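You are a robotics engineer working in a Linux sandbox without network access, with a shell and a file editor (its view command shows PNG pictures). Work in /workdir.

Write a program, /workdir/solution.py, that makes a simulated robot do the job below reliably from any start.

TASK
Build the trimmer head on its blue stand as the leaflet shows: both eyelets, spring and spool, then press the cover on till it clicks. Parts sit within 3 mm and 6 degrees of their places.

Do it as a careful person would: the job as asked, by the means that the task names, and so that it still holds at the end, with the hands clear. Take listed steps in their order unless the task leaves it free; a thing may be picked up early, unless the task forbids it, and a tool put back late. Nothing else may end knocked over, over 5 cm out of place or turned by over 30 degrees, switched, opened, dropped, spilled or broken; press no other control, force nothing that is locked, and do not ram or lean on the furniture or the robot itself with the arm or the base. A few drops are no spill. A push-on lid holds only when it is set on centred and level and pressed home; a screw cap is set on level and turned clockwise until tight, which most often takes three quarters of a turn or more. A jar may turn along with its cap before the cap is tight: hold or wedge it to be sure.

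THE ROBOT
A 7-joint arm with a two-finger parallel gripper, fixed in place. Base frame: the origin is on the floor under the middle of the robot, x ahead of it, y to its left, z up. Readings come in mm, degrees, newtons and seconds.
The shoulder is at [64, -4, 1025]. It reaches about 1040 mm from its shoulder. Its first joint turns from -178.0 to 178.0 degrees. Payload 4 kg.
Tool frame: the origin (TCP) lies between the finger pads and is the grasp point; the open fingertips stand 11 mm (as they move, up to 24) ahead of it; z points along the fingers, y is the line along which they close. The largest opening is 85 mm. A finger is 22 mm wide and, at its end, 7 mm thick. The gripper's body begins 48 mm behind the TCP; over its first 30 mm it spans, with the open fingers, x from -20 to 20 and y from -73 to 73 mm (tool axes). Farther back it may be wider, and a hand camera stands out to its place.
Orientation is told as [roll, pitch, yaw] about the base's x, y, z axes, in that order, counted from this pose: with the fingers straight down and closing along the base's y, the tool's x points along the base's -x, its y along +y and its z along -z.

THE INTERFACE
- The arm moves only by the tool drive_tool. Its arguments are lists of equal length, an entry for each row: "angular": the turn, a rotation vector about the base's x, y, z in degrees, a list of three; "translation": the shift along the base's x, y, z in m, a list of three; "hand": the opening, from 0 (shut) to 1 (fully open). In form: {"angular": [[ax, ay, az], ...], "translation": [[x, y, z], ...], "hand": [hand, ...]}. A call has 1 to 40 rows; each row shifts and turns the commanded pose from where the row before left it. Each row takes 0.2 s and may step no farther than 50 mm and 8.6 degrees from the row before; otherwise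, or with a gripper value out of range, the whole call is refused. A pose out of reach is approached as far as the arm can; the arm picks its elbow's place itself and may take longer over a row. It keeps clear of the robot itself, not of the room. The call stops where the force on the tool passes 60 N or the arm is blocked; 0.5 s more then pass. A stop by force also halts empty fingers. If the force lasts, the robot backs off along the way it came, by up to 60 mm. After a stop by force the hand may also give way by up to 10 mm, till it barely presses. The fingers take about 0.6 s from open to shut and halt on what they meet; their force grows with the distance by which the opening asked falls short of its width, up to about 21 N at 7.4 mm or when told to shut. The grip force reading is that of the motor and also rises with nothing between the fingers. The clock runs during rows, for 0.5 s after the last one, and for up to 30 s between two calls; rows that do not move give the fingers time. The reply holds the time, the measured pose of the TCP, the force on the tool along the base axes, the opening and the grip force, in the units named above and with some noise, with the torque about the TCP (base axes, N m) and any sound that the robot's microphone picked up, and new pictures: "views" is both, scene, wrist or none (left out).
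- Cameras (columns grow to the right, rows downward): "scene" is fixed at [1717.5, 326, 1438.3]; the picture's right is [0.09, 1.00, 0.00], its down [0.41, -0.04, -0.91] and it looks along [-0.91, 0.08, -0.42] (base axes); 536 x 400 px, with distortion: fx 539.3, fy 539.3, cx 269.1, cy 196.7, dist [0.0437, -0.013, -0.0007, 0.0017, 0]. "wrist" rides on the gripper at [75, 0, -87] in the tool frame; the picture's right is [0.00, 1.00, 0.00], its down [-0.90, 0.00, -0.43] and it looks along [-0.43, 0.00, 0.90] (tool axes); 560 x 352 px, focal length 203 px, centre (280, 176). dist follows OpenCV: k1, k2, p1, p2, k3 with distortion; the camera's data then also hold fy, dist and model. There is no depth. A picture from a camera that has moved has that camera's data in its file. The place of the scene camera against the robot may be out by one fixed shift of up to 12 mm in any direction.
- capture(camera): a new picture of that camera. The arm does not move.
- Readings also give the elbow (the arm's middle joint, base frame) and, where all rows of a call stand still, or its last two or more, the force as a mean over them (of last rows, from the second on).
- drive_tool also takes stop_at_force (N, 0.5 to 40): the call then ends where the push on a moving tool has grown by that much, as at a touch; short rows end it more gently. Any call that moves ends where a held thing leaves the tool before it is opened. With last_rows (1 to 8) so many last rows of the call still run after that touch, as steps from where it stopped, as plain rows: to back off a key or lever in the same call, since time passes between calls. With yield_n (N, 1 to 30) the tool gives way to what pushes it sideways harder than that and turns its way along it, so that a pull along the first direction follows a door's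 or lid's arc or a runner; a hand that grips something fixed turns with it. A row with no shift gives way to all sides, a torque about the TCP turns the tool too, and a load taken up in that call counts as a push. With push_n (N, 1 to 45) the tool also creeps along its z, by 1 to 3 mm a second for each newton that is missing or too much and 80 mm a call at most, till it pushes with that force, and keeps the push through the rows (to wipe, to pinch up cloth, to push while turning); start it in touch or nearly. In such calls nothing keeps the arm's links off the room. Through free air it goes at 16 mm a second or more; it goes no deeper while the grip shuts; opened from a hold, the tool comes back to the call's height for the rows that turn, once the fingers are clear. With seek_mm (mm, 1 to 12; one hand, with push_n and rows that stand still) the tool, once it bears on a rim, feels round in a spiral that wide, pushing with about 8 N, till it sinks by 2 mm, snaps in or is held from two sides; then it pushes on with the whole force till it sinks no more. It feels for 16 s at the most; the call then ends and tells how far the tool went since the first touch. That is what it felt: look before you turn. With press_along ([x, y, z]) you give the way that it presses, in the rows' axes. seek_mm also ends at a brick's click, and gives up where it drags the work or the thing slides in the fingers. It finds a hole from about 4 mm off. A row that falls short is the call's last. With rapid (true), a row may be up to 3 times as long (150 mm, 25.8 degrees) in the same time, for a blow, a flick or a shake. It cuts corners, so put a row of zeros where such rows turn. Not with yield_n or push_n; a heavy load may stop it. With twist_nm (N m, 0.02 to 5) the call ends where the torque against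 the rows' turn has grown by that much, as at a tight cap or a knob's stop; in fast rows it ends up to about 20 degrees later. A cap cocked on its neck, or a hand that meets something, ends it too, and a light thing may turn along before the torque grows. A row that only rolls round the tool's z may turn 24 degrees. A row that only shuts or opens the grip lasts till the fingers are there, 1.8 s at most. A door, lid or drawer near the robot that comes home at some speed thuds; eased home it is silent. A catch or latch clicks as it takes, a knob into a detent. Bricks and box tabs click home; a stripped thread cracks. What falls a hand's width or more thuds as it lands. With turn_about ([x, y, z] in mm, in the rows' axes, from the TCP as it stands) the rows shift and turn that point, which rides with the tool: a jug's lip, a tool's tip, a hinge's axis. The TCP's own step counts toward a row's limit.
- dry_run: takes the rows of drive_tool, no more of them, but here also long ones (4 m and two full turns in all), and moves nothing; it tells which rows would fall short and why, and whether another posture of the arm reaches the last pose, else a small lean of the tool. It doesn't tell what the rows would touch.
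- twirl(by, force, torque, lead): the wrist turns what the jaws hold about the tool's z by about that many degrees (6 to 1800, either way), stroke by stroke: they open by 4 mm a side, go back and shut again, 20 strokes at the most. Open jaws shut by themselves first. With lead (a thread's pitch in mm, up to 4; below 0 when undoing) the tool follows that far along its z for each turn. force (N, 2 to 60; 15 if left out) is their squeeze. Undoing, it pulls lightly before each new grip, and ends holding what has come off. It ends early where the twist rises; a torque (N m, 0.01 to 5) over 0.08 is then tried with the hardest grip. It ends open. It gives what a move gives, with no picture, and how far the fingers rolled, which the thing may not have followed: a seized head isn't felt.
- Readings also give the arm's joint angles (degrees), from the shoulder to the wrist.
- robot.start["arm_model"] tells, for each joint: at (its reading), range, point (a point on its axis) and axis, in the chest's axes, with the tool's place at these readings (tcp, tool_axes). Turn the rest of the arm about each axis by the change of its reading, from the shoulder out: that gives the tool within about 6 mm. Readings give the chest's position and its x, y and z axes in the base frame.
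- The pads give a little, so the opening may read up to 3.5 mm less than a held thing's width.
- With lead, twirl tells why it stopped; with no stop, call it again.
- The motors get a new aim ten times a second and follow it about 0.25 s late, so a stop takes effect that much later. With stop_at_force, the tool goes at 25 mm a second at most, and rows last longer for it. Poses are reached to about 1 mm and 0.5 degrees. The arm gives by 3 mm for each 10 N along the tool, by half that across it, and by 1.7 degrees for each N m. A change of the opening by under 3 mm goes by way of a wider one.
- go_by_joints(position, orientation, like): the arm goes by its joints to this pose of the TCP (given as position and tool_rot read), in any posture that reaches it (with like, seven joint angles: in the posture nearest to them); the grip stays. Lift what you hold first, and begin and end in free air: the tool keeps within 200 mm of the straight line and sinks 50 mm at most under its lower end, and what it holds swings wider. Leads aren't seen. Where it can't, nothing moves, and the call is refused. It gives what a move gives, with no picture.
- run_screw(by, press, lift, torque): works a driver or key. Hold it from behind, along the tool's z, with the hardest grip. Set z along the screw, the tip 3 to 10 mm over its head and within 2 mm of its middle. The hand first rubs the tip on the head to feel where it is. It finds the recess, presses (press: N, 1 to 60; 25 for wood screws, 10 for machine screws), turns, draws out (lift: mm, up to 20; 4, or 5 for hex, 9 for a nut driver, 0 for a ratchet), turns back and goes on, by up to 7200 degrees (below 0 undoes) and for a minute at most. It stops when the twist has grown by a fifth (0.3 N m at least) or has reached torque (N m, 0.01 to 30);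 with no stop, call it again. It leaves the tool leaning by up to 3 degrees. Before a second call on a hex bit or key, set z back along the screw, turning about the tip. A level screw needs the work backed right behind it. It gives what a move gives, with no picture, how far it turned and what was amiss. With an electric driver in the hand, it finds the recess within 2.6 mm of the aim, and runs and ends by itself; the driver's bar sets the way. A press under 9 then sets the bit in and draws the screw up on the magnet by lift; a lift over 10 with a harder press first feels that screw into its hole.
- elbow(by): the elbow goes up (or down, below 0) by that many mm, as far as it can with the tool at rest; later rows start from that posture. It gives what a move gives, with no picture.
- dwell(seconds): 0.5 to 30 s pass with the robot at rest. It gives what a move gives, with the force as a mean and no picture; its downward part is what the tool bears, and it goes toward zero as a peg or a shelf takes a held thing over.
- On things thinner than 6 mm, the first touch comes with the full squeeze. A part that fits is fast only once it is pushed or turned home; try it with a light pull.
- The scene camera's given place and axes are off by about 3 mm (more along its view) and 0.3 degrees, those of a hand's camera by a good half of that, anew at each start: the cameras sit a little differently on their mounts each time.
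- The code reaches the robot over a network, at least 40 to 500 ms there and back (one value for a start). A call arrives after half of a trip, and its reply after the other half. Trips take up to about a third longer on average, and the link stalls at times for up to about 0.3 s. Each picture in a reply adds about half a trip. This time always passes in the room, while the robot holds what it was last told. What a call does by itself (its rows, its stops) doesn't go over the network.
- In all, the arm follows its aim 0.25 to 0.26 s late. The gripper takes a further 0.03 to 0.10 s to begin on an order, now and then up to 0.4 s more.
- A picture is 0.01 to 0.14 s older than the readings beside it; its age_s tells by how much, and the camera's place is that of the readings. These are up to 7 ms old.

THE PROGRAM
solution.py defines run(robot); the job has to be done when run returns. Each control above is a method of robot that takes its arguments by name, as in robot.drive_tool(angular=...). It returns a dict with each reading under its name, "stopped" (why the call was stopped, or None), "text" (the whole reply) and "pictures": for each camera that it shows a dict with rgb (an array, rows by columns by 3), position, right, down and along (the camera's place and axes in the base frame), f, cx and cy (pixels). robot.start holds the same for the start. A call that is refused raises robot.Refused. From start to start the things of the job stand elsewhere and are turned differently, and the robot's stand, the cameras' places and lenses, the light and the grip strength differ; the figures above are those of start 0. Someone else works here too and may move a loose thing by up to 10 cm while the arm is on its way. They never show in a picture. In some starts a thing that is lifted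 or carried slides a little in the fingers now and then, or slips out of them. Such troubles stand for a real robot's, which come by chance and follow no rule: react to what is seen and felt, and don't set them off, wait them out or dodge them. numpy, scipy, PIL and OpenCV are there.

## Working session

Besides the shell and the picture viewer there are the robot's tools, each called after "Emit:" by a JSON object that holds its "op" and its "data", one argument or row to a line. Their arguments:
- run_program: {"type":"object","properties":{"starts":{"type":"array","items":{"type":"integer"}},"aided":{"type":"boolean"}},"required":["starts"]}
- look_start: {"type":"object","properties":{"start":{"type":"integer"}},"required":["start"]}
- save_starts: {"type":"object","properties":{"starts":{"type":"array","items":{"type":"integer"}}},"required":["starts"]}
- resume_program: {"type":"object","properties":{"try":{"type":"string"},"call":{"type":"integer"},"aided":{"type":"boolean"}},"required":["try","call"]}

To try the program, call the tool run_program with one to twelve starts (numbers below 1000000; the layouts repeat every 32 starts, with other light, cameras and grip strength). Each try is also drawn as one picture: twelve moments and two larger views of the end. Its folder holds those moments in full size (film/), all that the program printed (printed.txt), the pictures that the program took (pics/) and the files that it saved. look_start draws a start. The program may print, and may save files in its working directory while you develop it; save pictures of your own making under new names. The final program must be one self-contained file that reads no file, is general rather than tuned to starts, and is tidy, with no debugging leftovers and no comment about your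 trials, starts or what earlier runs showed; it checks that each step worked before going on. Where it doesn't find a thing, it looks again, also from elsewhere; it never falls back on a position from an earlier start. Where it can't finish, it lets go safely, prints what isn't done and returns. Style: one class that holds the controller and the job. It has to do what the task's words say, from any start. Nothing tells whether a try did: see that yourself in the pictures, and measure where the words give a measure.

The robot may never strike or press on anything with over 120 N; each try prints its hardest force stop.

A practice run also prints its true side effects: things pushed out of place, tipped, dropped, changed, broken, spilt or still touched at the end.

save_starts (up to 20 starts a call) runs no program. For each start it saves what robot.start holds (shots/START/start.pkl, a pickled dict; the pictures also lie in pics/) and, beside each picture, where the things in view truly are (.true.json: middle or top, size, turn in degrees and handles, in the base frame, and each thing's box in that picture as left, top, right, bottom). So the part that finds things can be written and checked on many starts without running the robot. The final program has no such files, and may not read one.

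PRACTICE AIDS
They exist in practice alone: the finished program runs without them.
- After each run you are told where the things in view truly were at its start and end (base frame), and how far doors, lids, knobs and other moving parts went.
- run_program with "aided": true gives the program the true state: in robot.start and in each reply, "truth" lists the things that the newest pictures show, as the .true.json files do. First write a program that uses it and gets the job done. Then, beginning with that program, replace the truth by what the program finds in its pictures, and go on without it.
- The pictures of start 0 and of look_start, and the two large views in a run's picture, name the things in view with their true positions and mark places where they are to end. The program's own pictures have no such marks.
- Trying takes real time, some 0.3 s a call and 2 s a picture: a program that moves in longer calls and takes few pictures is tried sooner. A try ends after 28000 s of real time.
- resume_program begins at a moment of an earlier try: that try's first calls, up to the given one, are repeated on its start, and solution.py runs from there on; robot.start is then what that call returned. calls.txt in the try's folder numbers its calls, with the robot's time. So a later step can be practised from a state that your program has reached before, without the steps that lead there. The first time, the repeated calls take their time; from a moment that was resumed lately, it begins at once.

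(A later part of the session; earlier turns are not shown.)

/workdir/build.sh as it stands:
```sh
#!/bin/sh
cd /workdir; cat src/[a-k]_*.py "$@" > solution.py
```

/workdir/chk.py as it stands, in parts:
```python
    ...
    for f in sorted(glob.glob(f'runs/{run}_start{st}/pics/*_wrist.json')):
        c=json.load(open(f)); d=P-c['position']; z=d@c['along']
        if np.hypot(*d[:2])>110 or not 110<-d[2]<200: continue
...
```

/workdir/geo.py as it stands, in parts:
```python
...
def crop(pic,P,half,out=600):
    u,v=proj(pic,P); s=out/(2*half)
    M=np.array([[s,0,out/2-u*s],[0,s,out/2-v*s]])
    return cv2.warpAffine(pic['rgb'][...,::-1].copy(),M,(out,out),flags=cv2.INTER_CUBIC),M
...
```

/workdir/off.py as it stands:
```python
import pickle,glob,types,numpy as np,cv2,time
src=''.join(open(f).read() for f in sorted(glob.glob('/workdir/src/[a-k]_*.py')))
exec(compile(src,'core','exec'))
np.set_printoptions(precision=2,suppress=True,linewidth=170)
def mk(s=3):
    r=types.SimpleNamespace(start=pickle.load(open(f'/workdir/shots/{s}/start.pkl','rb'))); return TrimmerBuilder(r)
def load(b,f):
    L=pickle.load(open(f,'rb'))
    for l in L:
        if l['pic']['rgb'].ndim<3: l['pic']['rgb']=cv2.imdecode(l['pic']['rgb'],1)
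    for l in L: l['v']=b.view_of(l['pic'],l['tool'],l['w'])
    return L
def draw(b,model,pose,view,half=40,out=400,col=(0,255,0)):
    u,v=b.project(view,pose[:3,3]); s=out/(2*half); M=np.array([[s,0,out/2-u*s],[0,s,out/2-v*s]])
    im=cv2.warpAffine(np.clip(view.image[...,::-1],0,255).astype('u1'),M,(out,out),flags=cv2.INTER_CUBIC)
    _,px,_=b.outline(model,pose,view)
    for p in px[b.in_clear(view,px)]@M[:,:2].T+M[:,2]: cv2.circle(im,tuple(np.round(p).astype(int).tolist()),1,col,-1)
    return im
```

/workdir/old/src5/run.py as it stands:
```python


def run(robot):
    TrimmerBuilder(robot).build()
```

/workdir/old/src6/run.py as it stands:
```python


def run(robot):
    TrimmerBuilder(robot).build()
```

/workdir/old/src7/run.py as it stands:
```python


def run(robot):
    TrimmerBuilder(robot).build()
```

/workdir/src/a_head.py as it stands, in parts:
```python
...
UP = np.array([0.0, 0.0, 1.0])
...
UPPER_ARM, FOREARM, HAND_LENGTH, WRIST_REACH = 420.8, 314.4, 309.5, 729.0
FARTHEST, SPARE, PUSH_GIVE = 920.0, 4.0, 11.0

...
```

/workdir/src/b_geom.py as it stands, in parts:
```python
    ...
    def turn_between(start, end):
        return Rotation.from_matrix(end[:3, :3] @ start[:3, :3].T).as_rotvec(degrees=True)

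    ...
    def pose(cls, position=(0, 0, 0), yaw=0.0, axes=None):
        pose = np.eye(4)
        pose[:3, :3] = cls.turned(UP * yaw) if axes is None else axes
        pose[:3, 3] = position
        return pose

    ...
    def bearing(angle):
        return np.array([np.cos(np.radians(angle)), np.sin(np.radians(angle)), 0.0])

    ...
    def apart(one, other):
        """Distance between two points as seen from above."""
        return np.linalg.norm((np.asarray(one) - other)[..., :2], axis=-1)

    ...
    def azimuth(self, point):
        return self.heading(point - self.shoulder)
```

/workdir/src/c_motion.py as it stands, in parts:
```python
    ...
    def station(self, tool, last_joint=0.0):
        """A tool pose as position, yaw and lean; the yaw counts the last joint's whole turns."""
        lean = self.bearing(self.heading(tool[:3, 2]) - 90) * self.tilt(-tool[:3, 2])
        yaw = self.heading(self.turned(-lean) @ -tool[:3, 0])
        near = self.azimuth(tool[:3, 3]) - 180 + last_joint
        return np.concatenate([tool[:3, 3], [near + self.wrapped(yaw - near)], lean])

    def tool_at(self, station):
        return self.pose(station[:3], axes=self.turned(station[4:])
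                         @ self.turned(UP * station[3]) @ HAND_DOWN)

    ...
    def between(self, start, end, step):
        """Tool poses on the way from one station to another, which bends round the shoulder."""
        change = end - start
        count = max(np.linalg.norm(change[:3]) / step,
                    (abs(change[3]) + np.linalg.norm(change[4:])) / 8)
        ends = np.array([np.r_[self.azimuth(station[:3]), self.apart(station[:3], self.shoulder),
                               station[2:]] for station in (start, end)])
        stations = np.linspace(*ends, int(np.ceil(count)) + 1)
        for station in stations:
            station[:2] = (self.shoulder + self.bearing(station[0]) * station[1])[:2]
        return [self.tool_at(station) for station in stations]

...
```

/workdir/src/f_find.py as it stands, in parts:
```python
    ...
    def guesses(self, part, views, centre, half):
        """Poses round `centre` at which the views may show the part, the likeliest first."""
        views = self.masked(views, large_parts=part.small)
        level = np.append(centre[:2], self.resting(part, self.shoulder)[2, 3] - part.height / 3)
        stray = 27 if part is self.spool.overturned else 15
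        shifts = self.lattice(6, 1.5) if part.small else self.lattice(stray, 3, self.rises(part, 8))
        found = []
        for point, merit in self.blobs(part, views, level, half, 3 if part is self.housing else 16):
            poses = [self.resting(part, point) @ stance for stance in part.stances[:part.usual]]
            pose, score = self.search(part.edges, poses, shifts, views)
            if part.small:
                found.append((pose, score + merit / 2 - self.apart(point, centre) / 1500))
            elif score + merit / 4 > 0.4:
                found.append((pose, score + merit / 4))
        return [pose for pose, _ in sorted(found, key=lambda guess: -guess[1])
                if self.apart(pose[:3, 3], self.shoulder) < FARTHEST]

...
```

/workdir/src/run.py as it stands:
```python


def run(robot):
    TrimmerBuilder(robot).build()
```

View /workdir/v/a.png

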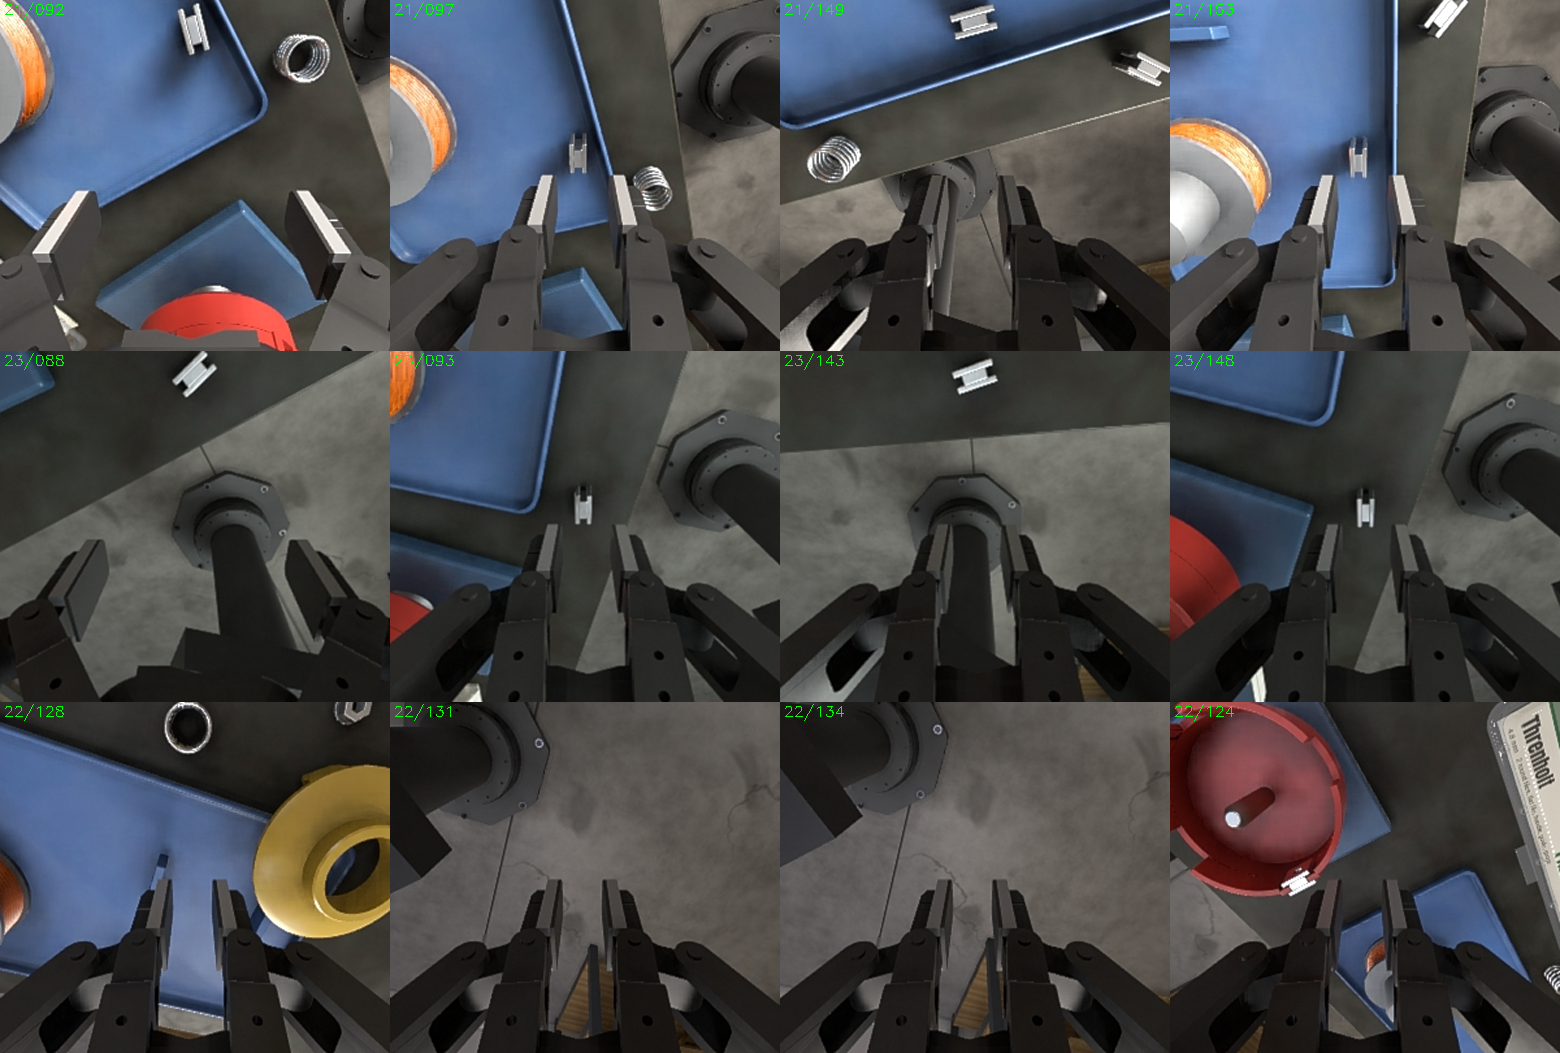

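```bash
cd /workdir && python - <<'E'
def sub(p,a,b):
    s=open(p).read(); assert s.count(a)==1,a
    open(p,'w').write(s.replace(a,b))
sub('src/c_motion.py','''        change = end - start
        count = max(np.linalg.norm(change[:3]) / step,
                    (abs(change[3]) + np.linalg.norm(change[4:])) / 8)
        ends = np.array([np.r_[self.azimuth(station[:3]), self.apart(station[:3], self.shoulder),
                               station[2:]] for station in (start, end)])
''','''        ends = np.array([np.r_[self.azimuth(station[:3]), self.apart(station[:3], self.shoulder),
                               station[2:]] for station in (start, end)])
        change = ends[1] - ends[0]
        count = max(np.linalg.norm(change[:3] * [np.radians(ends[:, 1].max()), 1, 1]) / step,
                    (abs(change[3]) + np.linalg.norm(change[4:])) / 8)
''')
sub('src/a_head.py','FARTHEST, SPARE, PUSH_GIVE = 920.0, 4.0, 11.0','NEAREST, FARTHEST, SPARE, PUSH_GIVE = 310.0, 920.0, 4.0, 11.0')
sub('src/f_find.py','if self.apart(pose[:3, 3], self.shoulder) < FARTHEST]','if NEAREST < self.apart(pose[:3, 3], self.shoulder) < FARTHEST]')
E
cat > t18.py <<'E'
from off import *
b=mk(); rg=np.random.default_rng(0); ms=mr=0
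for _ in range(3000):
    S=[]
    for k in range(2):
        az=rg.uniform(-70,120); p=b.shoulder+b.bearing(az)*rg.uniform(150,900)+UP*rg.uniform(-200,200)
        S.append(np.r_[p,az-180+rg.uniform(-150,150)*rg.integers(2),b.bearing(rg.uniform(0,360))*rg.uniform(0,60)*rg.integers(2)])
    P=b.between(*S,35)
    ms=max(ms,max(np.linalg.norm((q-p)[:3,3]) for p,q in zip(P,P[1:]))); mr=max(mr,max(np.linalg.norm(b.turn_between(p,q)) for p,q in zip(P,P[1:])))
    assert abs(P[-1]-b.tool_at(S[1])).max()<1e-6
print(ms,mr,len(b.between(S[0],S[0],35)))
E
python t18.py; cat src/e_models.py | head -60
```

```text
34.98582440149508 7.998064848893915 1
    # -------------------------------------------------- edges of the parts

    @staticmethod
    def line(start, end, count):
        start, end = np.array(start, float), np.array(end, float)
        shares = np.arange(1, count + 1)[:, None] / (count + 1)
        return np.stack([start + shares * (end - start),
                         np.tile((end - start) / np.linalg.norm(end - start), (count, 1))])

    @staticmethod
    def arc(radius, height, count, first=0.0, last=360.0):
        angle = np.radians(first + (last - first) * (np.arange(count) + 0.5) / count)
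        cos, sin, zero = np.cos(angle), np.sin(angle), np.zeros(count)
        return np.stack([np.stack([radius * cos, radius * sin, zero + height], 1),
                         np.stack([-sin, cos, zero], 1)])

    @staticmethod
    def mirrored(quarter):
        quarter = np.concatenate(quarter, 1)
        return np.concatenate([quarter * [x, y, 1] for x in (1, -1) for y in (1, -1)], 1)

    @staticmethod
    def unhidden(edges, eye, solid, depth):
        """The edge points from which the way to the eye does not pass through the solid."""
        way = eye - edges[0]
        way /= np.linalg.norm(way, axis=1)[:, None]
        path = edges[0][:, None] + way[:, None] * np.linspace(1.0, depth, 40)[:, None]
        x, y, z = abs(path[..., 0]), abs(path[..., 1]), path[..., 2]
        return edges[:, ~solid(x, y, z, np.hypot(x, y)).any(1)]

    def housing_edges(self, eye):
        notch = self.bearing(NOTCH_ANGLE)
        long, wide, base = BASE_SIZE / [2, 2, 1] - UP * RIM_HEIGHT
        quarter = [self.line(RIM_INNER * notch, RIM_OUTER * notch, 3),
                   self.line((RIM_INNER, SLOT_HALF, 0), (RIM_OUTER, SLOT_HALF, 0), 3),
                   self.line((long, 0, base), (long, wide, base), 6),
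                   self.line((0, wide, base), (long, wide, base), 7)]
        for radius in (RIM_INNER, RIM_OUTER):
            quarter += [self.arc(radius, 0, 16, 17, NOTCH_ANGLE - 2),
                        self.line((radius, SLOT_HALF, 0), (radius, POST_END, 0), 2),
                        self.arc(radius, -SLOT_DEPTH, 3, NOTCH_ANGLE + 3, 90)]

        def solid(x, y, z, radius):
            wall = (abs(radius - SLOT_RADIUS) < 1.7) & (y > SLOT_HALF) & (x > 12.5) & (z < -0.3)
            bowl = (radius < RIM_OUTER + 2) & (abs(z + 30) < 11)
            return wall | bowl | ((radius < SHAFT_RADIUS + 2) & (z < SHAFT_TOP + 2))
        return self.unhidden(self.mirrored(quarter), eye, solid, 100.0)

    def eyelet_edges(self, eye):
        (thick, long, _), (groove, web) = EYELET_SIZE / 2, WEB_SIZE / 2
        quarter = []
        for z in (0, -EYELET_SIZE[2]):
            quarter += [self.line((thick, -0.5, z), (thick, long, z), 3 if z else 6),
                        self.line((groove, web, z), (groove, long, z), 1 if z else 2),
                        self.line((groove, long, z), (thick, long, z), 1 if z else 2),
                        self.line((-0.5, web, z), (groove, web, z), 1 if z else 2)]
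        quarter.append(self.line((thick, long, 0), (thick, long, -EYELET_SIZE[2]), 3))

        def solid(x, y, z, _radius):
            body = (x < thick) & (y < long) & (z < 0) & (z > -EYELET_SIZE[2])
```

```bash
cd /workdir && cp -r src old/src8 && ./build.sh src/run.py && awk 'length>100' solution.py; python -c "import solution" && echo ok; ls runs | sed 's/.*start//' | sort -n | uniq | tr '\n' ' '
```

```text
ok
0 1 2 3 4 5 6 7 8 9 10 11 12 13 14 15 16 17 18 19 20 21 22 23 24 25 33 34 37 38 41 42 45 47 64 68 70 75 76 77 96 97 98 99 100 101 102 103 104 105 106 111 129 133 142 162 163 168 171 173 202 204 228 256 259 261 263 267 268 270 271 289 292 296 301 
```

Emit:
{"op": "run_program", "data": {
  "starts": [26,27,28,29,30,31,1014,2040,3055,4104]
}}

```text
start 26: the program ran to its end; ended at 532 s after 288 calls; force stops 0; side effects: none; picture: runs/036_start26/film.png
truly, at the start (base frame, mm): trimmer head stand middle [565.0, 399.0, 846.0], turned 40.0 degrees; line eyelet middle [654.0, 335.0, 809.0], turned 147.0 degrees; line eyelet middle [762.0, 48.0, 809.0], turned 52.0 degrees; feed spring middle [552.0, 254.0, 811.0], turned 93.0 degrees; line spool middle [739.0, 229.0, 835.0], turned -4.0 degrees; head cover middle [893.0, 95.0, 823.0], turned 128.0 degrees; blue head parts tray middle [801.0, 160.0, 810.0], turned -45.0 degrees
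truly, at the end (base frame, mm): trimmer head stand middle [515.0, 348.0, 846.0], turned 39.0 degrees; line eyelet middle [556.0, 380.0, 873.0], turned 39.0 degrees; line spool middle [516.0, 348.0, 881.0], turned 20.0 degrees; head cover middle [515.0, 348.0, 885.0], turned -141.0 degrees; trimmer head leaflet middle [348.0, 627.0, 933.0], turned -52.0 degrees; file handle middle [820.0, 451.0, 814.0], turned -48.0 degrees; filing kit lid middle [834.0, 406.0, 826.0], turned to -0.0 degrees (shut 0.0, open 120.0); tuning screwdriver middle [496.0, 751.0, 803.0], turned -50.0 degrees; filing kit pack middle [834.0, 406.0, 808.0], turned -47.0 degrees
truly, parts that move: filing kit lid turns from 0 (shut) to 120 (open) degrees: -0 at the start, -0 to -0 on the way, -0 at the end; left guide roller turns from -36000 (shut) to 36000 (open) degrees: -36000 at the start, -36000 to -36000 on the way, -36000 at the end; right guide roller turns from -36000 (shut) to 36000 (open) degrees: -36000 at the start, -36000 to -36000 on the way, -36000 at the end
Done: measuring the housing.
Done: eyelets.
Done: spring.
Done: spool.
Done: cover.

start 27: the program ran to its end; ended at 1426 s after 653 calls; force stops 0; side effects: none; picture: runs/036_start27/film.png
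truly, at the start (base frame, mm): trimmer head stand middle [413.0, 403.0, 846.0], turned -47.0 degrees; line eyelet middle [676.0, 240.0, 813.0], turned 77.0 degrees; line eyelet middle [713.0, 274.0, 813.0], turned 91.0 degrees; feed spring middle [674.0, 53.0, 811.0], turned 1.0 degrees; line spool middle [626.0, 321.0, 835.0], turned -59.0 degrees; head cover middle [782.0, 116.0, 822.0], turned -142.0 degrees
truly, at the end (base frame, mm): trimmer head stand middle [413.0, 403.0, 846.0], turned -47.0 degrees; line eyelet middle [448.0, 365.0, 873.0], turned 133.0 degrees; feed spring middle [674.0, 53.0, 811.0], turned 1.0 degrees; line spool middle [626.0, 321.0, 835.0], turned -59.0 degrees; head cover middle [782.0, 116.0, 822.0], turned -142.0 degrees; air filter middle [976.0, 198.0, 809.0], turned -35.0 degrees; spark plug middle [933.0, 264.0, 807.0], turned 51.0 degrees; flange nut middle [863.0, 234.0, 804.0], turned -25.0 degrees; air filter middle [1025.0, 135.0, 809.0], turned -51.0 degrees; spark plug middle [904.0, 301.0, 807.0], turned 35.0 degrees; flange nut middle [838.0, 273.0, 804.0], turned -45.0 degrees; chain box middle [1025.0, 333.0, 808.0], turned -49.0 degrees; chain box middle [1110.0, 220.0, 808.0], turned -40.0 degrees; felling wedge middle [1103.0, 57.0, 812.0], turned 41.0 degrees; right guide roller middle [799.0, 401.0, 809.0], turned to -36000.0 degrees (shut -36000.0, open 36000.0); blue head parts tray middle [676.0, 214.0, 810.0], turned -42.0 degrees
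truly, parts that move: filing kit lid turns from 0 (shut) to 120 (open) degrees: -0 at the start, -0 to -0 on the way, -0 at the end; left guide roller turns from -36000 (shut) to 36000 (open) degrees: -36000 at the start, -36000 to -36000 on the way, -36000 at the end; right guide roller turns from -36000 (shut) to 36000 (open) degrees: -36000 at the start, -36000 to -36000 on the way, -36000 at the end; case front flap turns from 0 (shut) to 90 (open) degrees: 90.2 at the start, 90.2 to 90.2 on the way, 90.2 at the end
Done: measuring the housing.
Setback: the eyelet slipped out of the fingers.
Setback: the arm was stopped on its way.
Setback: the eyelet is not in sight.
Setback: the eyelet is not in sight.
Setback: the arm was stopped on its way.
Setback: the eyelet is not in sight.
Setback: the eyelet is not in sight.
Setback: the eyelet is not in sight.
Not done: eyelets, spring, spool, cover.

start 28: the program ran to its end; ended at 1280 s after 681 calls; force stops 0; side effects: none; picture: runs/036_start28/film.png
truly, at the start (base frame, mm): trimmer head stand middle [296.0, 517.0, 846.0], turned 93.0 degrees; line eyelet middle [312.0, 347.0, 809.0], turned 1.0 degrees; line eyelet middle [645.0, 278.0, 813.0], turned -69.0 degrees; feed spring middle [597.0, 306.0, 815.0], turned 94.0 degrees; line spool middle [491.0, 365.0, 835.0], turned -55.0 degrees; head cover middle [548.0, 223.0, 822.0], turned -129.0 degrees; blue head parts tray middle [512.0, 320.0, 810.0], turned -43.0 degrees; flange nut middle [686.0, 340.0, 804.0], turned -25.0 degrees; flange nut middle [661.0, 379.0, 804.0], turned -45.0 degrees; air filter middle [799.0, 304.0, 809.0], turned -35.0 degrees; spark plug middle [757.0, 370.0, 807.0], turned 51.0 degrees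; spark plug middle [727.0, 407.0, 807.0], turned 35.0 degrees; air filter middle [848.0, 241.0, 809.0], turned -51.0 degrees
truly, at the end (base frame, mm): trimmer head stand middle [296.0, 517.0, 846.0], turned 93.0 degrees; line eyelet middle [299.0, 465.0, 873.0], turned -86.0 degrees; line eyelet middle [645.0, 278.0, 813.0], turned -69.0 degrees; feed spring middle [609.0, 278.0, 815.0], turned 87.0 degrees; line spool middle [491.0, 365.0, 835.0], turned -55.0 degrees; head cover middle [548.0, 223.0, 822.0], turned -129.0 degrees; trimmer head leaflet middle [37.0, 783.0, 933.0], turned -45.0 degrees; tuning screwdriver middle [213.0, 892.0, 803.0], turned -50.0 degrees; thick round file middle [39.0, 1001.0, 803.0], turned -42.0 degrees; combination wrench middle [257.0, 966.0, 807.0], turned -39.0 degrees
truly, parts that move: filing kit lid turns from 0 (shut) to 120 (open) degrees: -0 at the start, -0 to -0 on the way, -0 at the end; right guide roller turns from -36000 (shut) to 36000 (open) degrees: -36000 at the start, -36000 to -36000 on the way, -36000 at the end; left guide roller turns from -36000 (shut) to 36000 (open) degrees: -36000 at the start, -36000 to -36000 on the way, -36000 at the end; grease gun plunger slides from 0 (shut) to 13 (open) mm: -0 at the start, -0 to -0 on the way, -0 at the end
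Done: measuring the housing.
Setback: the eyelet is not in sight.
Setback: the eyelet is not in sight.
Setback: the eyelet is not in sight.
Setback: the eyelet is not in sight.
Setback: the eyelet is not in sight.
Setback: the eyelet is not in sight.
Setback: the eyelet is not in sight.
Setback: the eyelet is not in sight.
Not done: eyelets, spring, spool, cover.

start 29: the program ran to its end; ended at 518 s after 271 calls; force stops 0; side effects: none; picture: runs/036_start29/film.png
truly, at the start (base frame, mm): trimmer head stand middle [508.0, 377.0, 846.0], turned -157.0 degrees; line eyelet middle [737.0, 120.0, 813.0], turned 136.0 degrees; line eyelet middle [571.0, 287.0, 809.0], turned 147.0 degrees; feed spring middle [621.0, 315.0, 811.0], turned -136.0 degrees; line spool middle [735.0, 250.0, 835.0], turned -115.0 degrees; head cover middle [877.0, 185.0, 821.0], turned 172.0 degrees; trimmer head leaflet middle [281.0, 700.0, 933.0], turned -49.0 degrees
truly, at the end (base frame, mm): trimmer head stand middle [508.0, 377.0, 846.0], turned -157.0 degrees; line eyelet middle [461.0, 356.0, 873.0], turned -157.0 degrees; line eyelet middle [556.0, 397.0, 873.0], turned -157.0 degrees; line spool middle [509.0, 377.0, 881.0], turned -92.0 degrees; head cover middle [508.0, 377.0, 885.0], turned -158.0 degrees; trimmer head leaflet middle [281.0, 700.0, 933.0], turned -49.0 degrees; file handle middle [785.0, 486.0, 814.0], turned -48.0 degrees; filing kit lid middle [799.0, 441.0, 826.0], turned to -0.0 degrees (shut 0.0, open 120.0); filing kit pack middle [799.0, 441.0, 808.0], turned -48.0 degrees; tuning screwdriver middle [461.0, 786.0, 803.0], turned -50.0 degrees; round file middle [836.0, 465.0, 812.0], turned 133.0 degrees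; round file middle [841.0, 470.0, 812.0], turned 132.0 degrees; blue head parts tray middle [746.0, 202.0, 810.0], turned -45.0 degrees; flat file middle [851.0, 471.0, 817.0], turned -48.0 degrees; depth gauge middle [838.0, 393.0, 805.0], turned -45.0 degrees
truly, parts that move: filing kit lid turns from 0 (shut) to 120 (open) degrees: -0 at the start, -0 to -0 on the way, -0 at the end; left guide roller turns from -36000 (shut) to 36000 (open) degrees: -36000 at the start, -36000 to -36000 on the way, -36000 at the end; right guide roller turns from -36000 (shut) to 36000 (open) degrees: -36000 at the start, -36000 to -36000 on the way, -36000 at the end
Done: measuring the housing.
Done: eyelets.
Done: spring.
Done: spool.
Done: cover.

start 30: the program ran to its end; ended at 823 s after 446 calls; force stops 0; side effects: none; picture: runs/036_start30/film.png
truly, at the start (base frame, mm): trimmer head stand middle [446.0, 394.0, 846.0], turned -57.0 degrees; line eyelet middle [466.0, 224.0, 809.0], turned 12.0 degrees; line eyelet middle [400.0, 228.0, 809.0], turned -36.0 degrees; feed spring middle [686.0, 186.0, 815.0], turned 69.0 degrees; line spool middle [606.0, 231.0, 835.0], turned -134.0 degrees; head cover middle [751.0, 85.0, 823.0], turned -29.0 degrees; trimmer head leaflet middle [218.0, 632.0, 933.0], turned -42.0 degrees
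truly, at the end (base frame, mm): trimmer head stand middle [468.0, 395.0, 846.0], turned -56.0 degrees; line eyelet middle [498.0, 352.0, 873.0], turned -56.0 degrees; line eyelet middle [439.0, 438.0, 873.0], turned -56.0 degrees; line spool middle [468.0, 395.0, 881.0], turned -101.0 degrees; head cover middle [468.0, 395.0, 885.0], turned -56.0 degrees; filing kit lid middle [693.0, 406.0, 826.0], turned to -0.0 degrees (shut 0.0, open 120.0); file handle middle [678.0, 450.0, 814.0], turned -48.0 degrees; filing kit pack middle [693.0, 406.0, 808.0], turned -48.0 degrees; depth gauge middle [732.0, 357.0, 805.0], turned -45.0 degrees; round file middle [729.0, 430.0, 812.0], turned 133.0 degrees; round file middle [735.0, 435.0, 812.0], turned 132.0 degrees; left guide roller middle [745.0, 386.0, 809.0], turned to -36000.0 degrees (shut -36000.0, open 36000.0); blue head parts tray middle [640.0, 166.0, 810.0], turned -33.0 degrees; flat file middle [745.0, 436.0, 817.0], turned -48.0 degrees; roller guide middle [754.0, 375.0, 808.0], turned -48.0 degrees; right guide roller middle [764.0, 365.0, 809.0], turned to -36000.0 degrees (shut -36000.0, open 36000.0)
truly, parts that move: filing kit lid turns from 0 (shut) to 120 (open) degrees: -0 at the start, -0 to -0 on the way, -0 at the end; left guide roller turns from -36000 (shut) to 36000 (open) degrees: -36000 at the start, -36000 to -36000 on the way, -36000 at the end; right guide roller turns from -36000 (shut) to 36000 (open) degrees: -36000 at the start, -36000 to -36000 on the way, -36000 at the end; case front flap turns from 0 (shut) to 90 (open) degrees: 90.2 at the start, 90.2 to 90.2 on the way, 90.2 at the end
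Done: measuring the housing.
Setback: the eyelet is not in sight.
Done: eyelets.
Done: spring.
Setback: the spool slipped out of the fingers.
Done: spool.
Done: cover.

start 31: the program ran to its end; ended at 529 s after 320 calls; force stops 0; side effects: none; picture: runs/036_start31/film.png
truly, at the start (base frame, mm): trimmer head stand middle [502.0, 470.0, 846.0], turned -54.0 degrees; line eyelet middle [633.0, 156.0, 809.0], turned -48.0 degrees; line eyelet middle [559.0, 286.0, 813.0], turned 161.0 degrees; feed spring middle [634.0, 437.0, 811.0], turned -107.0 degrees; line spool middle [655.0, 333.0, 835.0], turned 18.0 degrees; head cover middle [808.0, 170.0, 822.0], turned -48.0 degrees
truly, at the end (base frame, mm): trimmer head stand middle [520.0, 473.0, 846.0], turned -53.0 degrees; line eyelet middle [488.0, 515.0, 873.0], turned -53.0 degrees; line spool middle [519.0, 472.0, 881.0], turned 40.0 degrees; head cover middle [520.0, 473.0, 885.0], turned -52.0 degrees; filing kit lid middle [763.0, 477.0, 826.0], turned to -0.0 degrees (shut 0.0, open 120.0); file handle middle [749.0, 521.0, 814.0], turned -48.0 degrees; filing kit pack middle [763.0, 477.0, 808.0], turned -47.0 degrees; blue head parts tray middle [711.0, 237.0, 810.0], turned -45.0 degrees; depth gauge middle [802.0, 428.0, 805.0], turned -45.0 degrees; round file middle [800.0, 501.0, 812.0], turned 133.0 degrees; round file middle [806.0, 506.0, 812.0], turned 133.0 degrees; left guide roller middle [815.0, 457.0, 809.0], turned to -36000.0 degrees (shut -36000.0, open 36000.0); flat file middle [815.0, 507.0, 817.0], turned -47.0 degrees; roller guide middle [825.0, 446.0, 808.0], turned -47.0 degrees; right guide roller middle [834.0, 436.0, 809.0], turned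 to -36000.0 degrees (shut -36000.0, open 36000.0); flange nut middle [873.0, 308.0, 804.0], turned -45.0 degrees
truly, parts that move: filing kit lid turns from 0 (shut) to 120 (open) degrees: -0 at the start, -0 to -0 on the way, -0 at the end; left guide roller turns from -36000 (shut) to 36000 (open) degrees: -36000 at the start, -36000 to -36000 on the way, -36000 at the end; right guide roller turns from -36000 (shut) to 36000 (open) degrees: -36000 at the start, -36000 to -36000 on the way, -36000 at the end
Done: measuring the housing.
Done: eyelets.
Done: spring.
Done: spool.
Done: cover.

start 1014: the program ran to its end; ended at 460 s after 281 calls; force stops 0; side effects: none; picture: runs/036_start1014/film.png
truly, at the start (base frame, mm): trimmer head stand middle [455.0, 337.0, 846.0], turned 133.0 degrees; line eyelet middle [652.0, 57.0, 813.0], turned 142.0 degrees; line eyelet middle [557.0, 280.0, 809.0], turned 82.0 degrees; feed spring middle [783.0, 191.0, 811.0], turned -60.0 degrees; line spool middle [604.0, 171.0, 835.0], turned 38.0 degrees; head cover middle [833.0, 85.0, 819.0], turned 172.0 degrees; filing kit lid middle [728.0, 370.0, 826.0], turned to -0.0 degrees (shut 0.0, open 120.0); file handle middle [714.0, 415.0, 814.0], turned -48.0 degrees; filing kit pack middle [728.0, 371.0, 808.0], turned -48.0 degrees; blue head parts tray middle [675.0, 131.0, 810.0], turned -45.0 degrees; round file middle [765.0, 394.0, 812.0], turned 133.0 degrees; depth gauge middle [767.0, 322.0, 805.0], turned -45.0 degrees; round file middle [770.0, 400.0, 812.0], turned 132.0 degrees; flat file middle [780.0, 401.0, 817.0], turned -48.0 degrees; left guide roller middle [780.0, 350.0, 809.0], turned to -36000.0 degrees (shut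 -36000.0, open 36000.0); trimmer head leaflet middle [207.0, 608.0, 933.0], turned -44.0 degrees
truly, at the end (base frame, mm): trimmer head stand middle [455.0, 337.0, 846.0], turned 133.0 degrees; line eyelet middle [490.0, 298.0, 873.0], turned 133.0 degrees; line spool middle [455.0, 337.0, 881.0], turned 57.0 degrees; head cover middle [455.0, 337.0, 885.0], turned 132.0 degrees; filing kit lid middle [728.0, 370.0, 826.0], turned to -0.0 degrees (shut 0.0, open 120.0); blue head parts tray middle [675.0, 131.0, 810.0], turned -45.0 degrees; file handle middle [714.0, 415.0, 814.0], turned -48.0 degrees; filing kit pack middle [728.0, 371.0, 808.0], turned -48.0 degrees; depth gauge middle [767.0, 322.0, 805.0], turned -45.0 degrees; round file middle [765.0, 394.0, 812.0], turned 133.0 degrees; left guide roller middle [780.0, 350.0, 809.0], turned to -36000.0 degrees (shut -36000.0, open 36000.0); round file middle [770.0, 400.0, 812.0], turned 132.0 degrees; flat file middle [780.0, 401.0, 817.0], turned -48.0 degrees; roller guide middle [790.0, 340.0, 808.0], turned -48.0 degrees; right guide roller middle [799.0, 330.0, 809.0], turned to -36000.0 degrees (shut -36000.0, open 36000.0); flange nut middle [838.0, 202.0, 804.0], turned -45.0 degrees
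truly, parts that move: filing kit lid turns from 0 (shut) to 120 (open) degrees: -0 at the start, -0 to -0 on the way, -0 at the end; left guide roller turns from -36000 (shut) to 36000 (open) degrees: -36000 at the start, -36000 to -36000 on the way, -36000 at the end; right guide roller turns from -36000 (shut) to 36000 (open) degrees: -36000 at the start, -36000 to -36000 on the way, -36000 at the end
Done: measuring the housing.
Done: eyelets.
Done: spring.
Done: spool.
Done: cover.

start 2040: the program ran to its end; ended at 526 s after 326 calls; force stops 0; side effects: none; picture: runs/036_start2040/film.png
truly, at the start (base frame, mm): trimmer head stand middle [566.0, 453.0, 846.0], turned -46.0 degrees; line eyelet middle [601.0, 169.0, 809.0], turned 53.0 degrees; line eyelet middle [503.0, 320.0, 809.0], turned -85.0 degrees; feed spring middle [704.0, 158.0, 815.0], turned 136.0 degrees; line spool middle [651.0, 311.0, 835.0], turned 131.0 degrees; head cover middle [868.0, 207.0, 821.0], turned -113.0 degrees; trimmer head leaflet middle [248.0, 703.0, 933.0], turned -40.0 degrees
truly, at the end (base frame, mm): trimmer head stand middle [544.0, 437.0, 846.0], turned -43.0 degrees; line eyelet middle [505.0, 472.0, 873.0], turned 138.0 degrees; line spool middle [544.0, 437.0, 881.0], turned 148.0 degrees; head cover middle [544.0, 437.0, 885.0], turned -43.0 degrees; file handle middle [749.0, 521.0, 814.0], turned -48.0 degrees; filing kit lid middle [763.0, 477.0, 826.0], turned to -0.0 degrees (shut 0.0, open 120.0); filing kit pack middle [763.0, 477.0, 808.0], turned -47.0 degrees; trimmer head leaflet middle [248.0, 703.0, 933.0], turned -40.0 degrees; flat file middle [815.0, 507.0, 817.0], turned -47.0 degrees; blue head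 parts tray middle [711.0, 237.0, 810.0], turned -45.0 degrees; tuning screwdriver middle [425.0, 821.0, 803.0], turned -50.0 degrees
truly, parts that move: filing kit lid turns from 0 (shut) to 120 (open) degrees: -0 at the start, -0 to -0 on the way, -0 at the end; right guide roller turns from -36000 (shut) to 36000 (open) degrees: -36000 at the start, -36000 to -36000 on the way, -36000 at the end; left guide roller turns from -36000 (shut) to 36000 (open) degrees: -36000 at the start, -36000 to -36000 on the way, -36000 at the end
Done: measuring the housing.
Done: eyelets.
Done: spring.
Done: spool.
Done: cover.

start 3055: the program ran to its end; ended at 471 s after 260 calls; force stops 0; side effects: none; picture: runs/036_start3055/film.png
truly, at the start (base frame, mm): trimmer head stand middle [312.0, 529.0, 846.0], turned 28.0 degrees; line eyelet middle [459.0, 217.0, 813.0], turned 34.0 degrees; line eyelet middle [636.0, 337.0, 809.0], turned 101.0 degrees; feed spring middle [413.0, 473.0, 811.0], turned -126.0 degrees; line spool middle [458.0, 361.0, 835.0], turned -49.0 degrees; head cover middle [580.0, 191.0, 821.0], turned -123.0 degrees
truly, at the end (base frame, mm): trimmer head stand middle [312.0, 529.0, 846.0], turned 28.0 degrees; line eyelet middle [267.0, 504.0, 873.0], turned -151.0 degrees; line eyelet middle [358.0, 553.0, 873.0], turned -152.0 degrees; line spool middle [312.0, 528.0, 881.0], turned -37.0 degrees; head cover middle [312.0, 529.0, 885.0], turned -152.0 degrees; file handle middle [537.0, 592.0, 814.0], turned -48.0 degrees; filing kit lid middle [551.0, 547.0, 826.0], turned to -0.0 degrees (shut 0.0, open 120.0); filing kit pack middle [551.0, 548.0, 808.0], turned -47.0 degrees; round file middle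 [588.0, 571.0, 812.0], turned 133.0 degrees; round file middle [593.0, 577.0, 812.0], turned 133.0 degrees; flat file middle [603.0, 578.0, 817.0], turned -47.0 degrees; trimmer head leaflet middle [32.0, 788.0, 933.0], turned -42.0 degrees; depth gauge middle [590.0, 499.0, 805.0], turned -45.0 degrees; left guide roller middle [603.0, 527.0, 809.0], turned to -36000.0 degrees (shut -36000.0, open 36000.0); roller guide middle [613.0, 517.0, 808.0], turned -47.0 degrees; tuning screwdriver middle [213.0, 892.0, 803.0], turned -50.0 degrees
truly, parts that move: filing kit lid turns from 0 (shut) to 120 (open) degrees: -0 at the start, -0 to -0 on the way, -0 at the end; right guide roller turns from -36000 (shut) to 36000 (open) degrees: -36000 at the start, -36000 to -36000 on the way, -36000 at the end; left guide roller turns from -36000 (shut) to 36000 (open) degrees: -36000 at the start, -36000 to -36000 on the way, -36000 at the end
Done: measuring the housing.
Done: eyelets.
Done: spring.
Done: spool.
Done: cover.

start 4104: the program ran to its end; ended at 657 s after 318 calls; force stops 0; side effects: none; picture: runs/036_start4104/film.png
truly, at the start (base frame, mm): trimmer head stand middle [440.0, 422.0, 846.0], turned 135.0 degrees; line eyelet middle [646.0, 199.0, 813.0], turned 118.0 degrees; line eyelet middle [342.0, 378.0, 809.0], turned -115.0 degrees; feed spring middle [615.0, 73.0, 815.0], turned -23.0 degrees; line spool middle [578.0, 228.0, 835.0], turned -39.0 degrees; head cover middle [749.0, -10.0, 818.0], turned -52.0 degrees; trimmer head leaflet middle [170.0, 612.0, 933.0], turned -48.0 degrees
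truly, at the end (base frame, mm): trimmer head stand middle [440.0, 422.0, 846.0], turned 135.0 degrees; line eyelet middle [477.0, 385.0, 873.0], turned 135.0 degrees; line eyelet middle [403.0, 458.0, 873.0], turned -45.0 degrees; line spool middle [440.0, 422.0, 881.0], turned -6.0 degrees; head cover middle [440.0, 422.0, 885.0], turned -45.0 degrees; file handle middle [678.0, 450.0, 814.0], turned -48.0 degrees; trimmer head leaflet middle [170.0, 612.0, 933.0], turned -48.0 degrees; filing kit lid middle [693.0, 406.0, 826.0], turned to -0.0 degrees (shut 0.0, open 120.0); filing kit pack middle [693.0, 406.0, 808.0], turned -48.0 degrees; round file middle [729.0, 430.0, 812.0], turned 133.0 degrees; tuning screwdriver middle [355.0, 750.0, 803.0], turned -50.0 degrees; round file middle [735.0, 435.0, 812.0], turned 132.0 degrees; flat file middle [745.0, 436.0, 817.0], turned -48.0 degrees; left guide roller middle [745.0, 386.0, 809.0], turned to -36000.0 degrees (shut -36000.0, open 36000.0); depth gauge middle [732.0, 357.0, 805.0], turned -45.0 degrees; roller guide middle [754.0, 375.0, 808.0], turned -48.0 degrees
truly, parts that move: filing kit lid turns from 0 (shut) to 120 (open) degrees: -0 at the start, -0 to -0 on the way, -0 at the end; left guide roller turns from -36000 (shut) to 36000 (open) degrees: -36000 at the start, -36000 to -36000 on the way, -36000 at the end; right guide roller turns from -36000 (shut) to 36000 (open) degrees: -36000 at the start, -36000 to -36000 on the way, -36000 at the end
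Done: measuring the housing.
Setback: the arm was stopped on its way.
Done: eyelets.
Done: spring.
Done: spool.
Done: cover.
```

```bash
cd /workdir && cat > crop.py <<'E'
import sys,glob,json,cv2,numpy as np
# crop.py run_start x,y,z half_mm maxdist [first last] -> crops round a point from all wrist pictures that show it
P=np.array([*map(float,sys.argv[2].split(','))]); half=float(sys.argv[3]); md=float(sys.argv[4]); lo,hi=map(int,sys.argv[5:7]) if len(sys.argv)>5 else (0,9999); C=[]
for f in sorted(glob.glob(f'runs/{sys.argv[1]}/pics/*_wrist.json')):
    k=int(f.split('/')[-1].split('_')[0]); c=json.load(open(f)); d=P-c['position']; z=d@c['along']
    if z<20 or np.linalg.norm(d)>md or not lo<=k<=hi: continue
    u,v=280+c['f']*(d@c['right'])/z,176+c['f']*(d@c['down'])/z
    if not(5<u<555 and 5<v<290): continue
    s=100/(half*c['f']/z); im=cv2.warpAffine(cv2.imread(f[:-4]+'png'),np.array([[s,0,100-u*s],[0,s,100-v*s]]),(200,200),flags=cv2.INTER_CUBIC)
    C.append(cv2.putText(im,f'{k} {np.hypot(*d[:2]):.0f}/{-d[2]:.0f}',(3,14),0,.45,(0,255,0),1))
print(len(C)); C=C[:28]; C+=[C[0]*0]*(-len(C)%7)
cv2.imwrite('v/a.png',np.vstack([np.hstack(C[i:i+7]) for i in range(0,len(C),7)]))
E
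python crop.py 036_start28 645,278,815 60 300
```

```text
42
```

View /workdir/v/a.png

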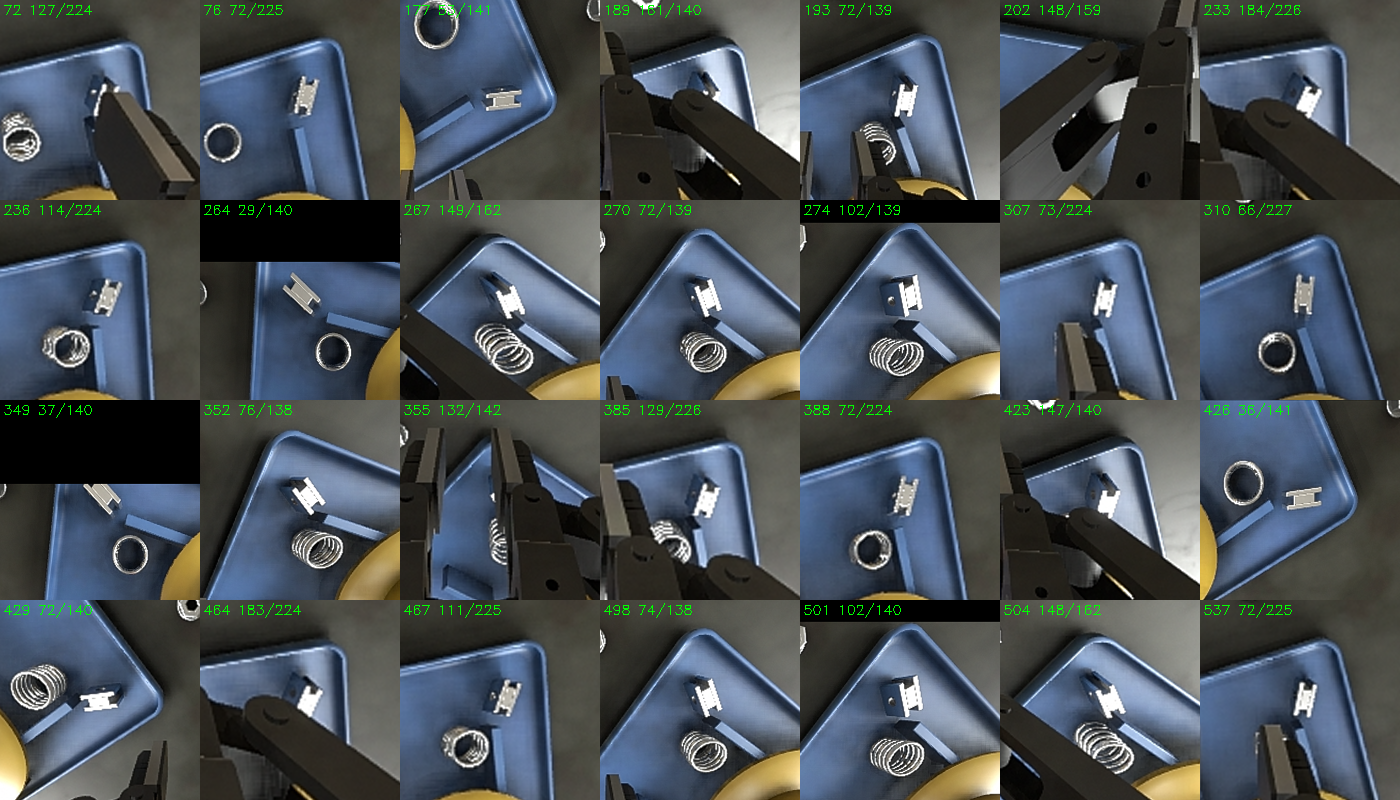

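```bash
cd /workdir && grep -n go_by runs/036_start27/calls.txt; python - <<'E'
import glob,json,numpy as np,cv2
fs=sorted(glob.glob('/workdir/runs/036_start27/pics/*_wrist.json'))
for f in fs[20:46]:
    c=json.load(open(f)); print(f[-14:-11],np.round(c['position']),end='; ')
E
```

```text
2:2 8.9 s go_by_joints
94:94 185.3 s go_by_joints
303:303 611.5 s go_by_joints
438:438 926.3 s go_by_joints
583:583 1290.3 s go_by_joints
079 [ 606.  133. 1041.]; 083 [ 494.   76. 1041.]; 088 [676. 238. 955.]; 093 [748. 221. 960.]; 118 [  32.  509. 1235.]; 120 [ 250.  472. 1238.]; 122 [ 437.  349. 1235.]; 125 [ 543.  158. 1235.]; 127 [ 569.  -64. 1236.]; 130 [ 490. -271. 1236.]; 135 [ 428.  420. 1018.]; 138 [ 488.  410. 1017.]; 142 [448. 363. 954.]; 145 [ 434.  284. 1048.]; 148 [ 527.  366. 1050.]; 152 [ 455.  439. 1047.]; 155 [ 368.  358. 1048.]; 160 [316. 466. 956.]; 165 [513. 243. 955.]; 169 [616. 361. 956.]; 172 [ 394.  361. 1039.]; 175 [ 507.  419. 1041.]; 178 [ 617.  478. 1040.]; 183 [ 717.  521. 1040.]; 186 [ 842.  300. 1041.]; 189 [ 739.  248. 1041.]; 
```

View /workdir/runs/036_start27/film.png

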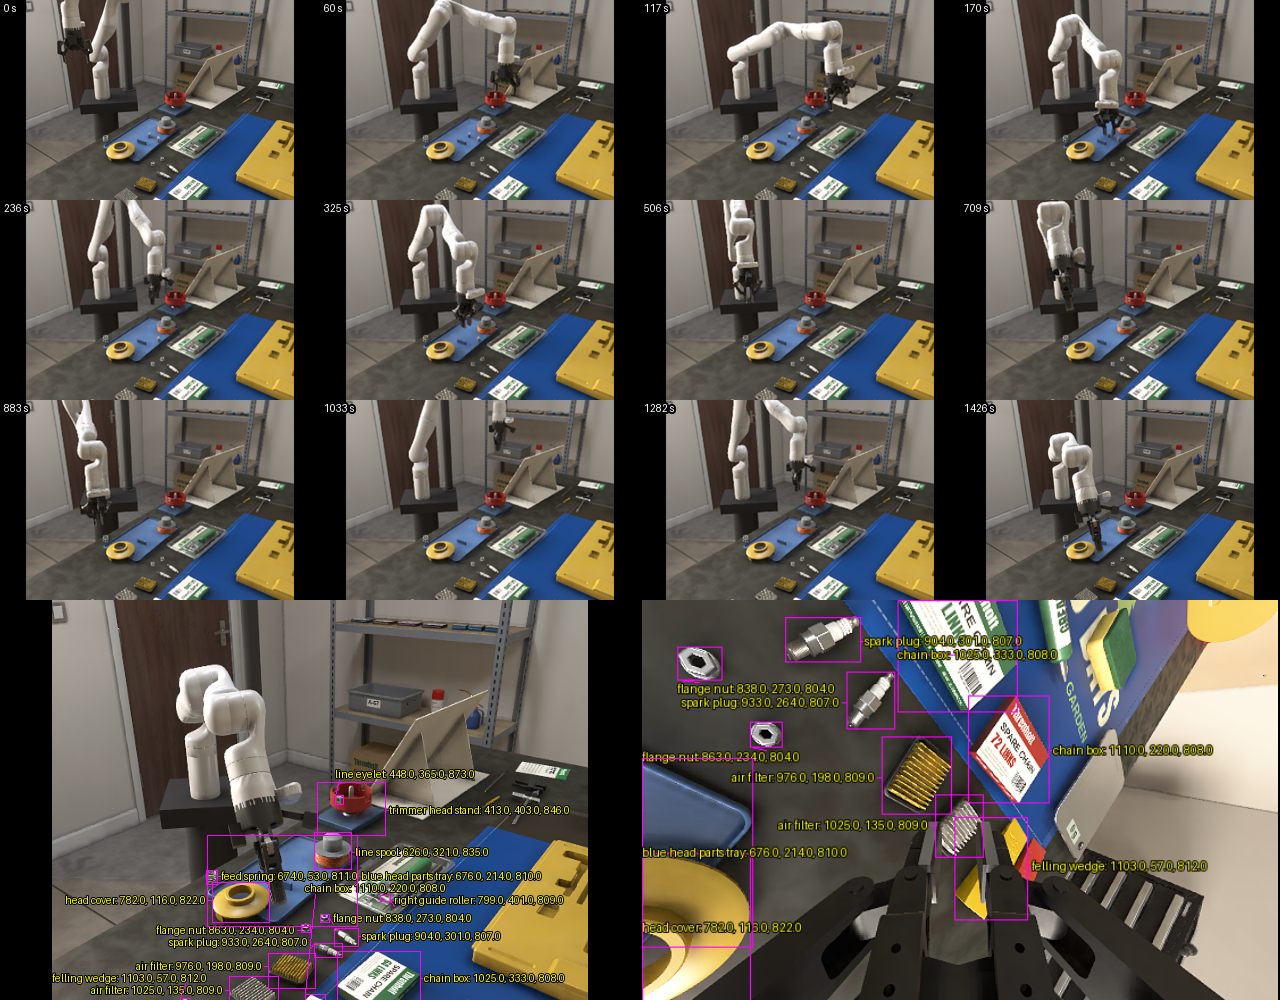

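```bash
cd /workdir && python crop.py 036_start27 700,260,815 70 300 0 420 && cp v/a.png v/b.png && python crop.py 036_start27 413,403,870 110 260 130 330 && python -c "
import cv2,numpy as np; cv2.imwrite('v/a.png',np.vstack([cv2.imread('v/b.png')[:600],cv2.imread('v/a.png')[:600]]))"; sed -n 78,96p runs/036_start27/calls.txt | tr '\n' ';'
```

```text
24
15
78 159.8 s drive_tool;79 161.6 s drive_tool;80 163.0 s drive_tool;81 164.3 s drive_tool;82 165.7 s drive_tool;83 167.1 s drive_tool;84 168.4 s drive_tool;85 169.8 s drive_tool;86 171.1 s drive_tool;87 172.5 s drive_tool;88 173.9 s drive_tool;89 175.2 s drive_tool;90 176.4 s drive_tool;91 179.3 s drive_tool;92 181.1 s drive_tool;93 183.0 s drive_tool;94 185.3 s go_by_joints;95 189.2 s drive_tool;96 191.1 s drive_tool;
```

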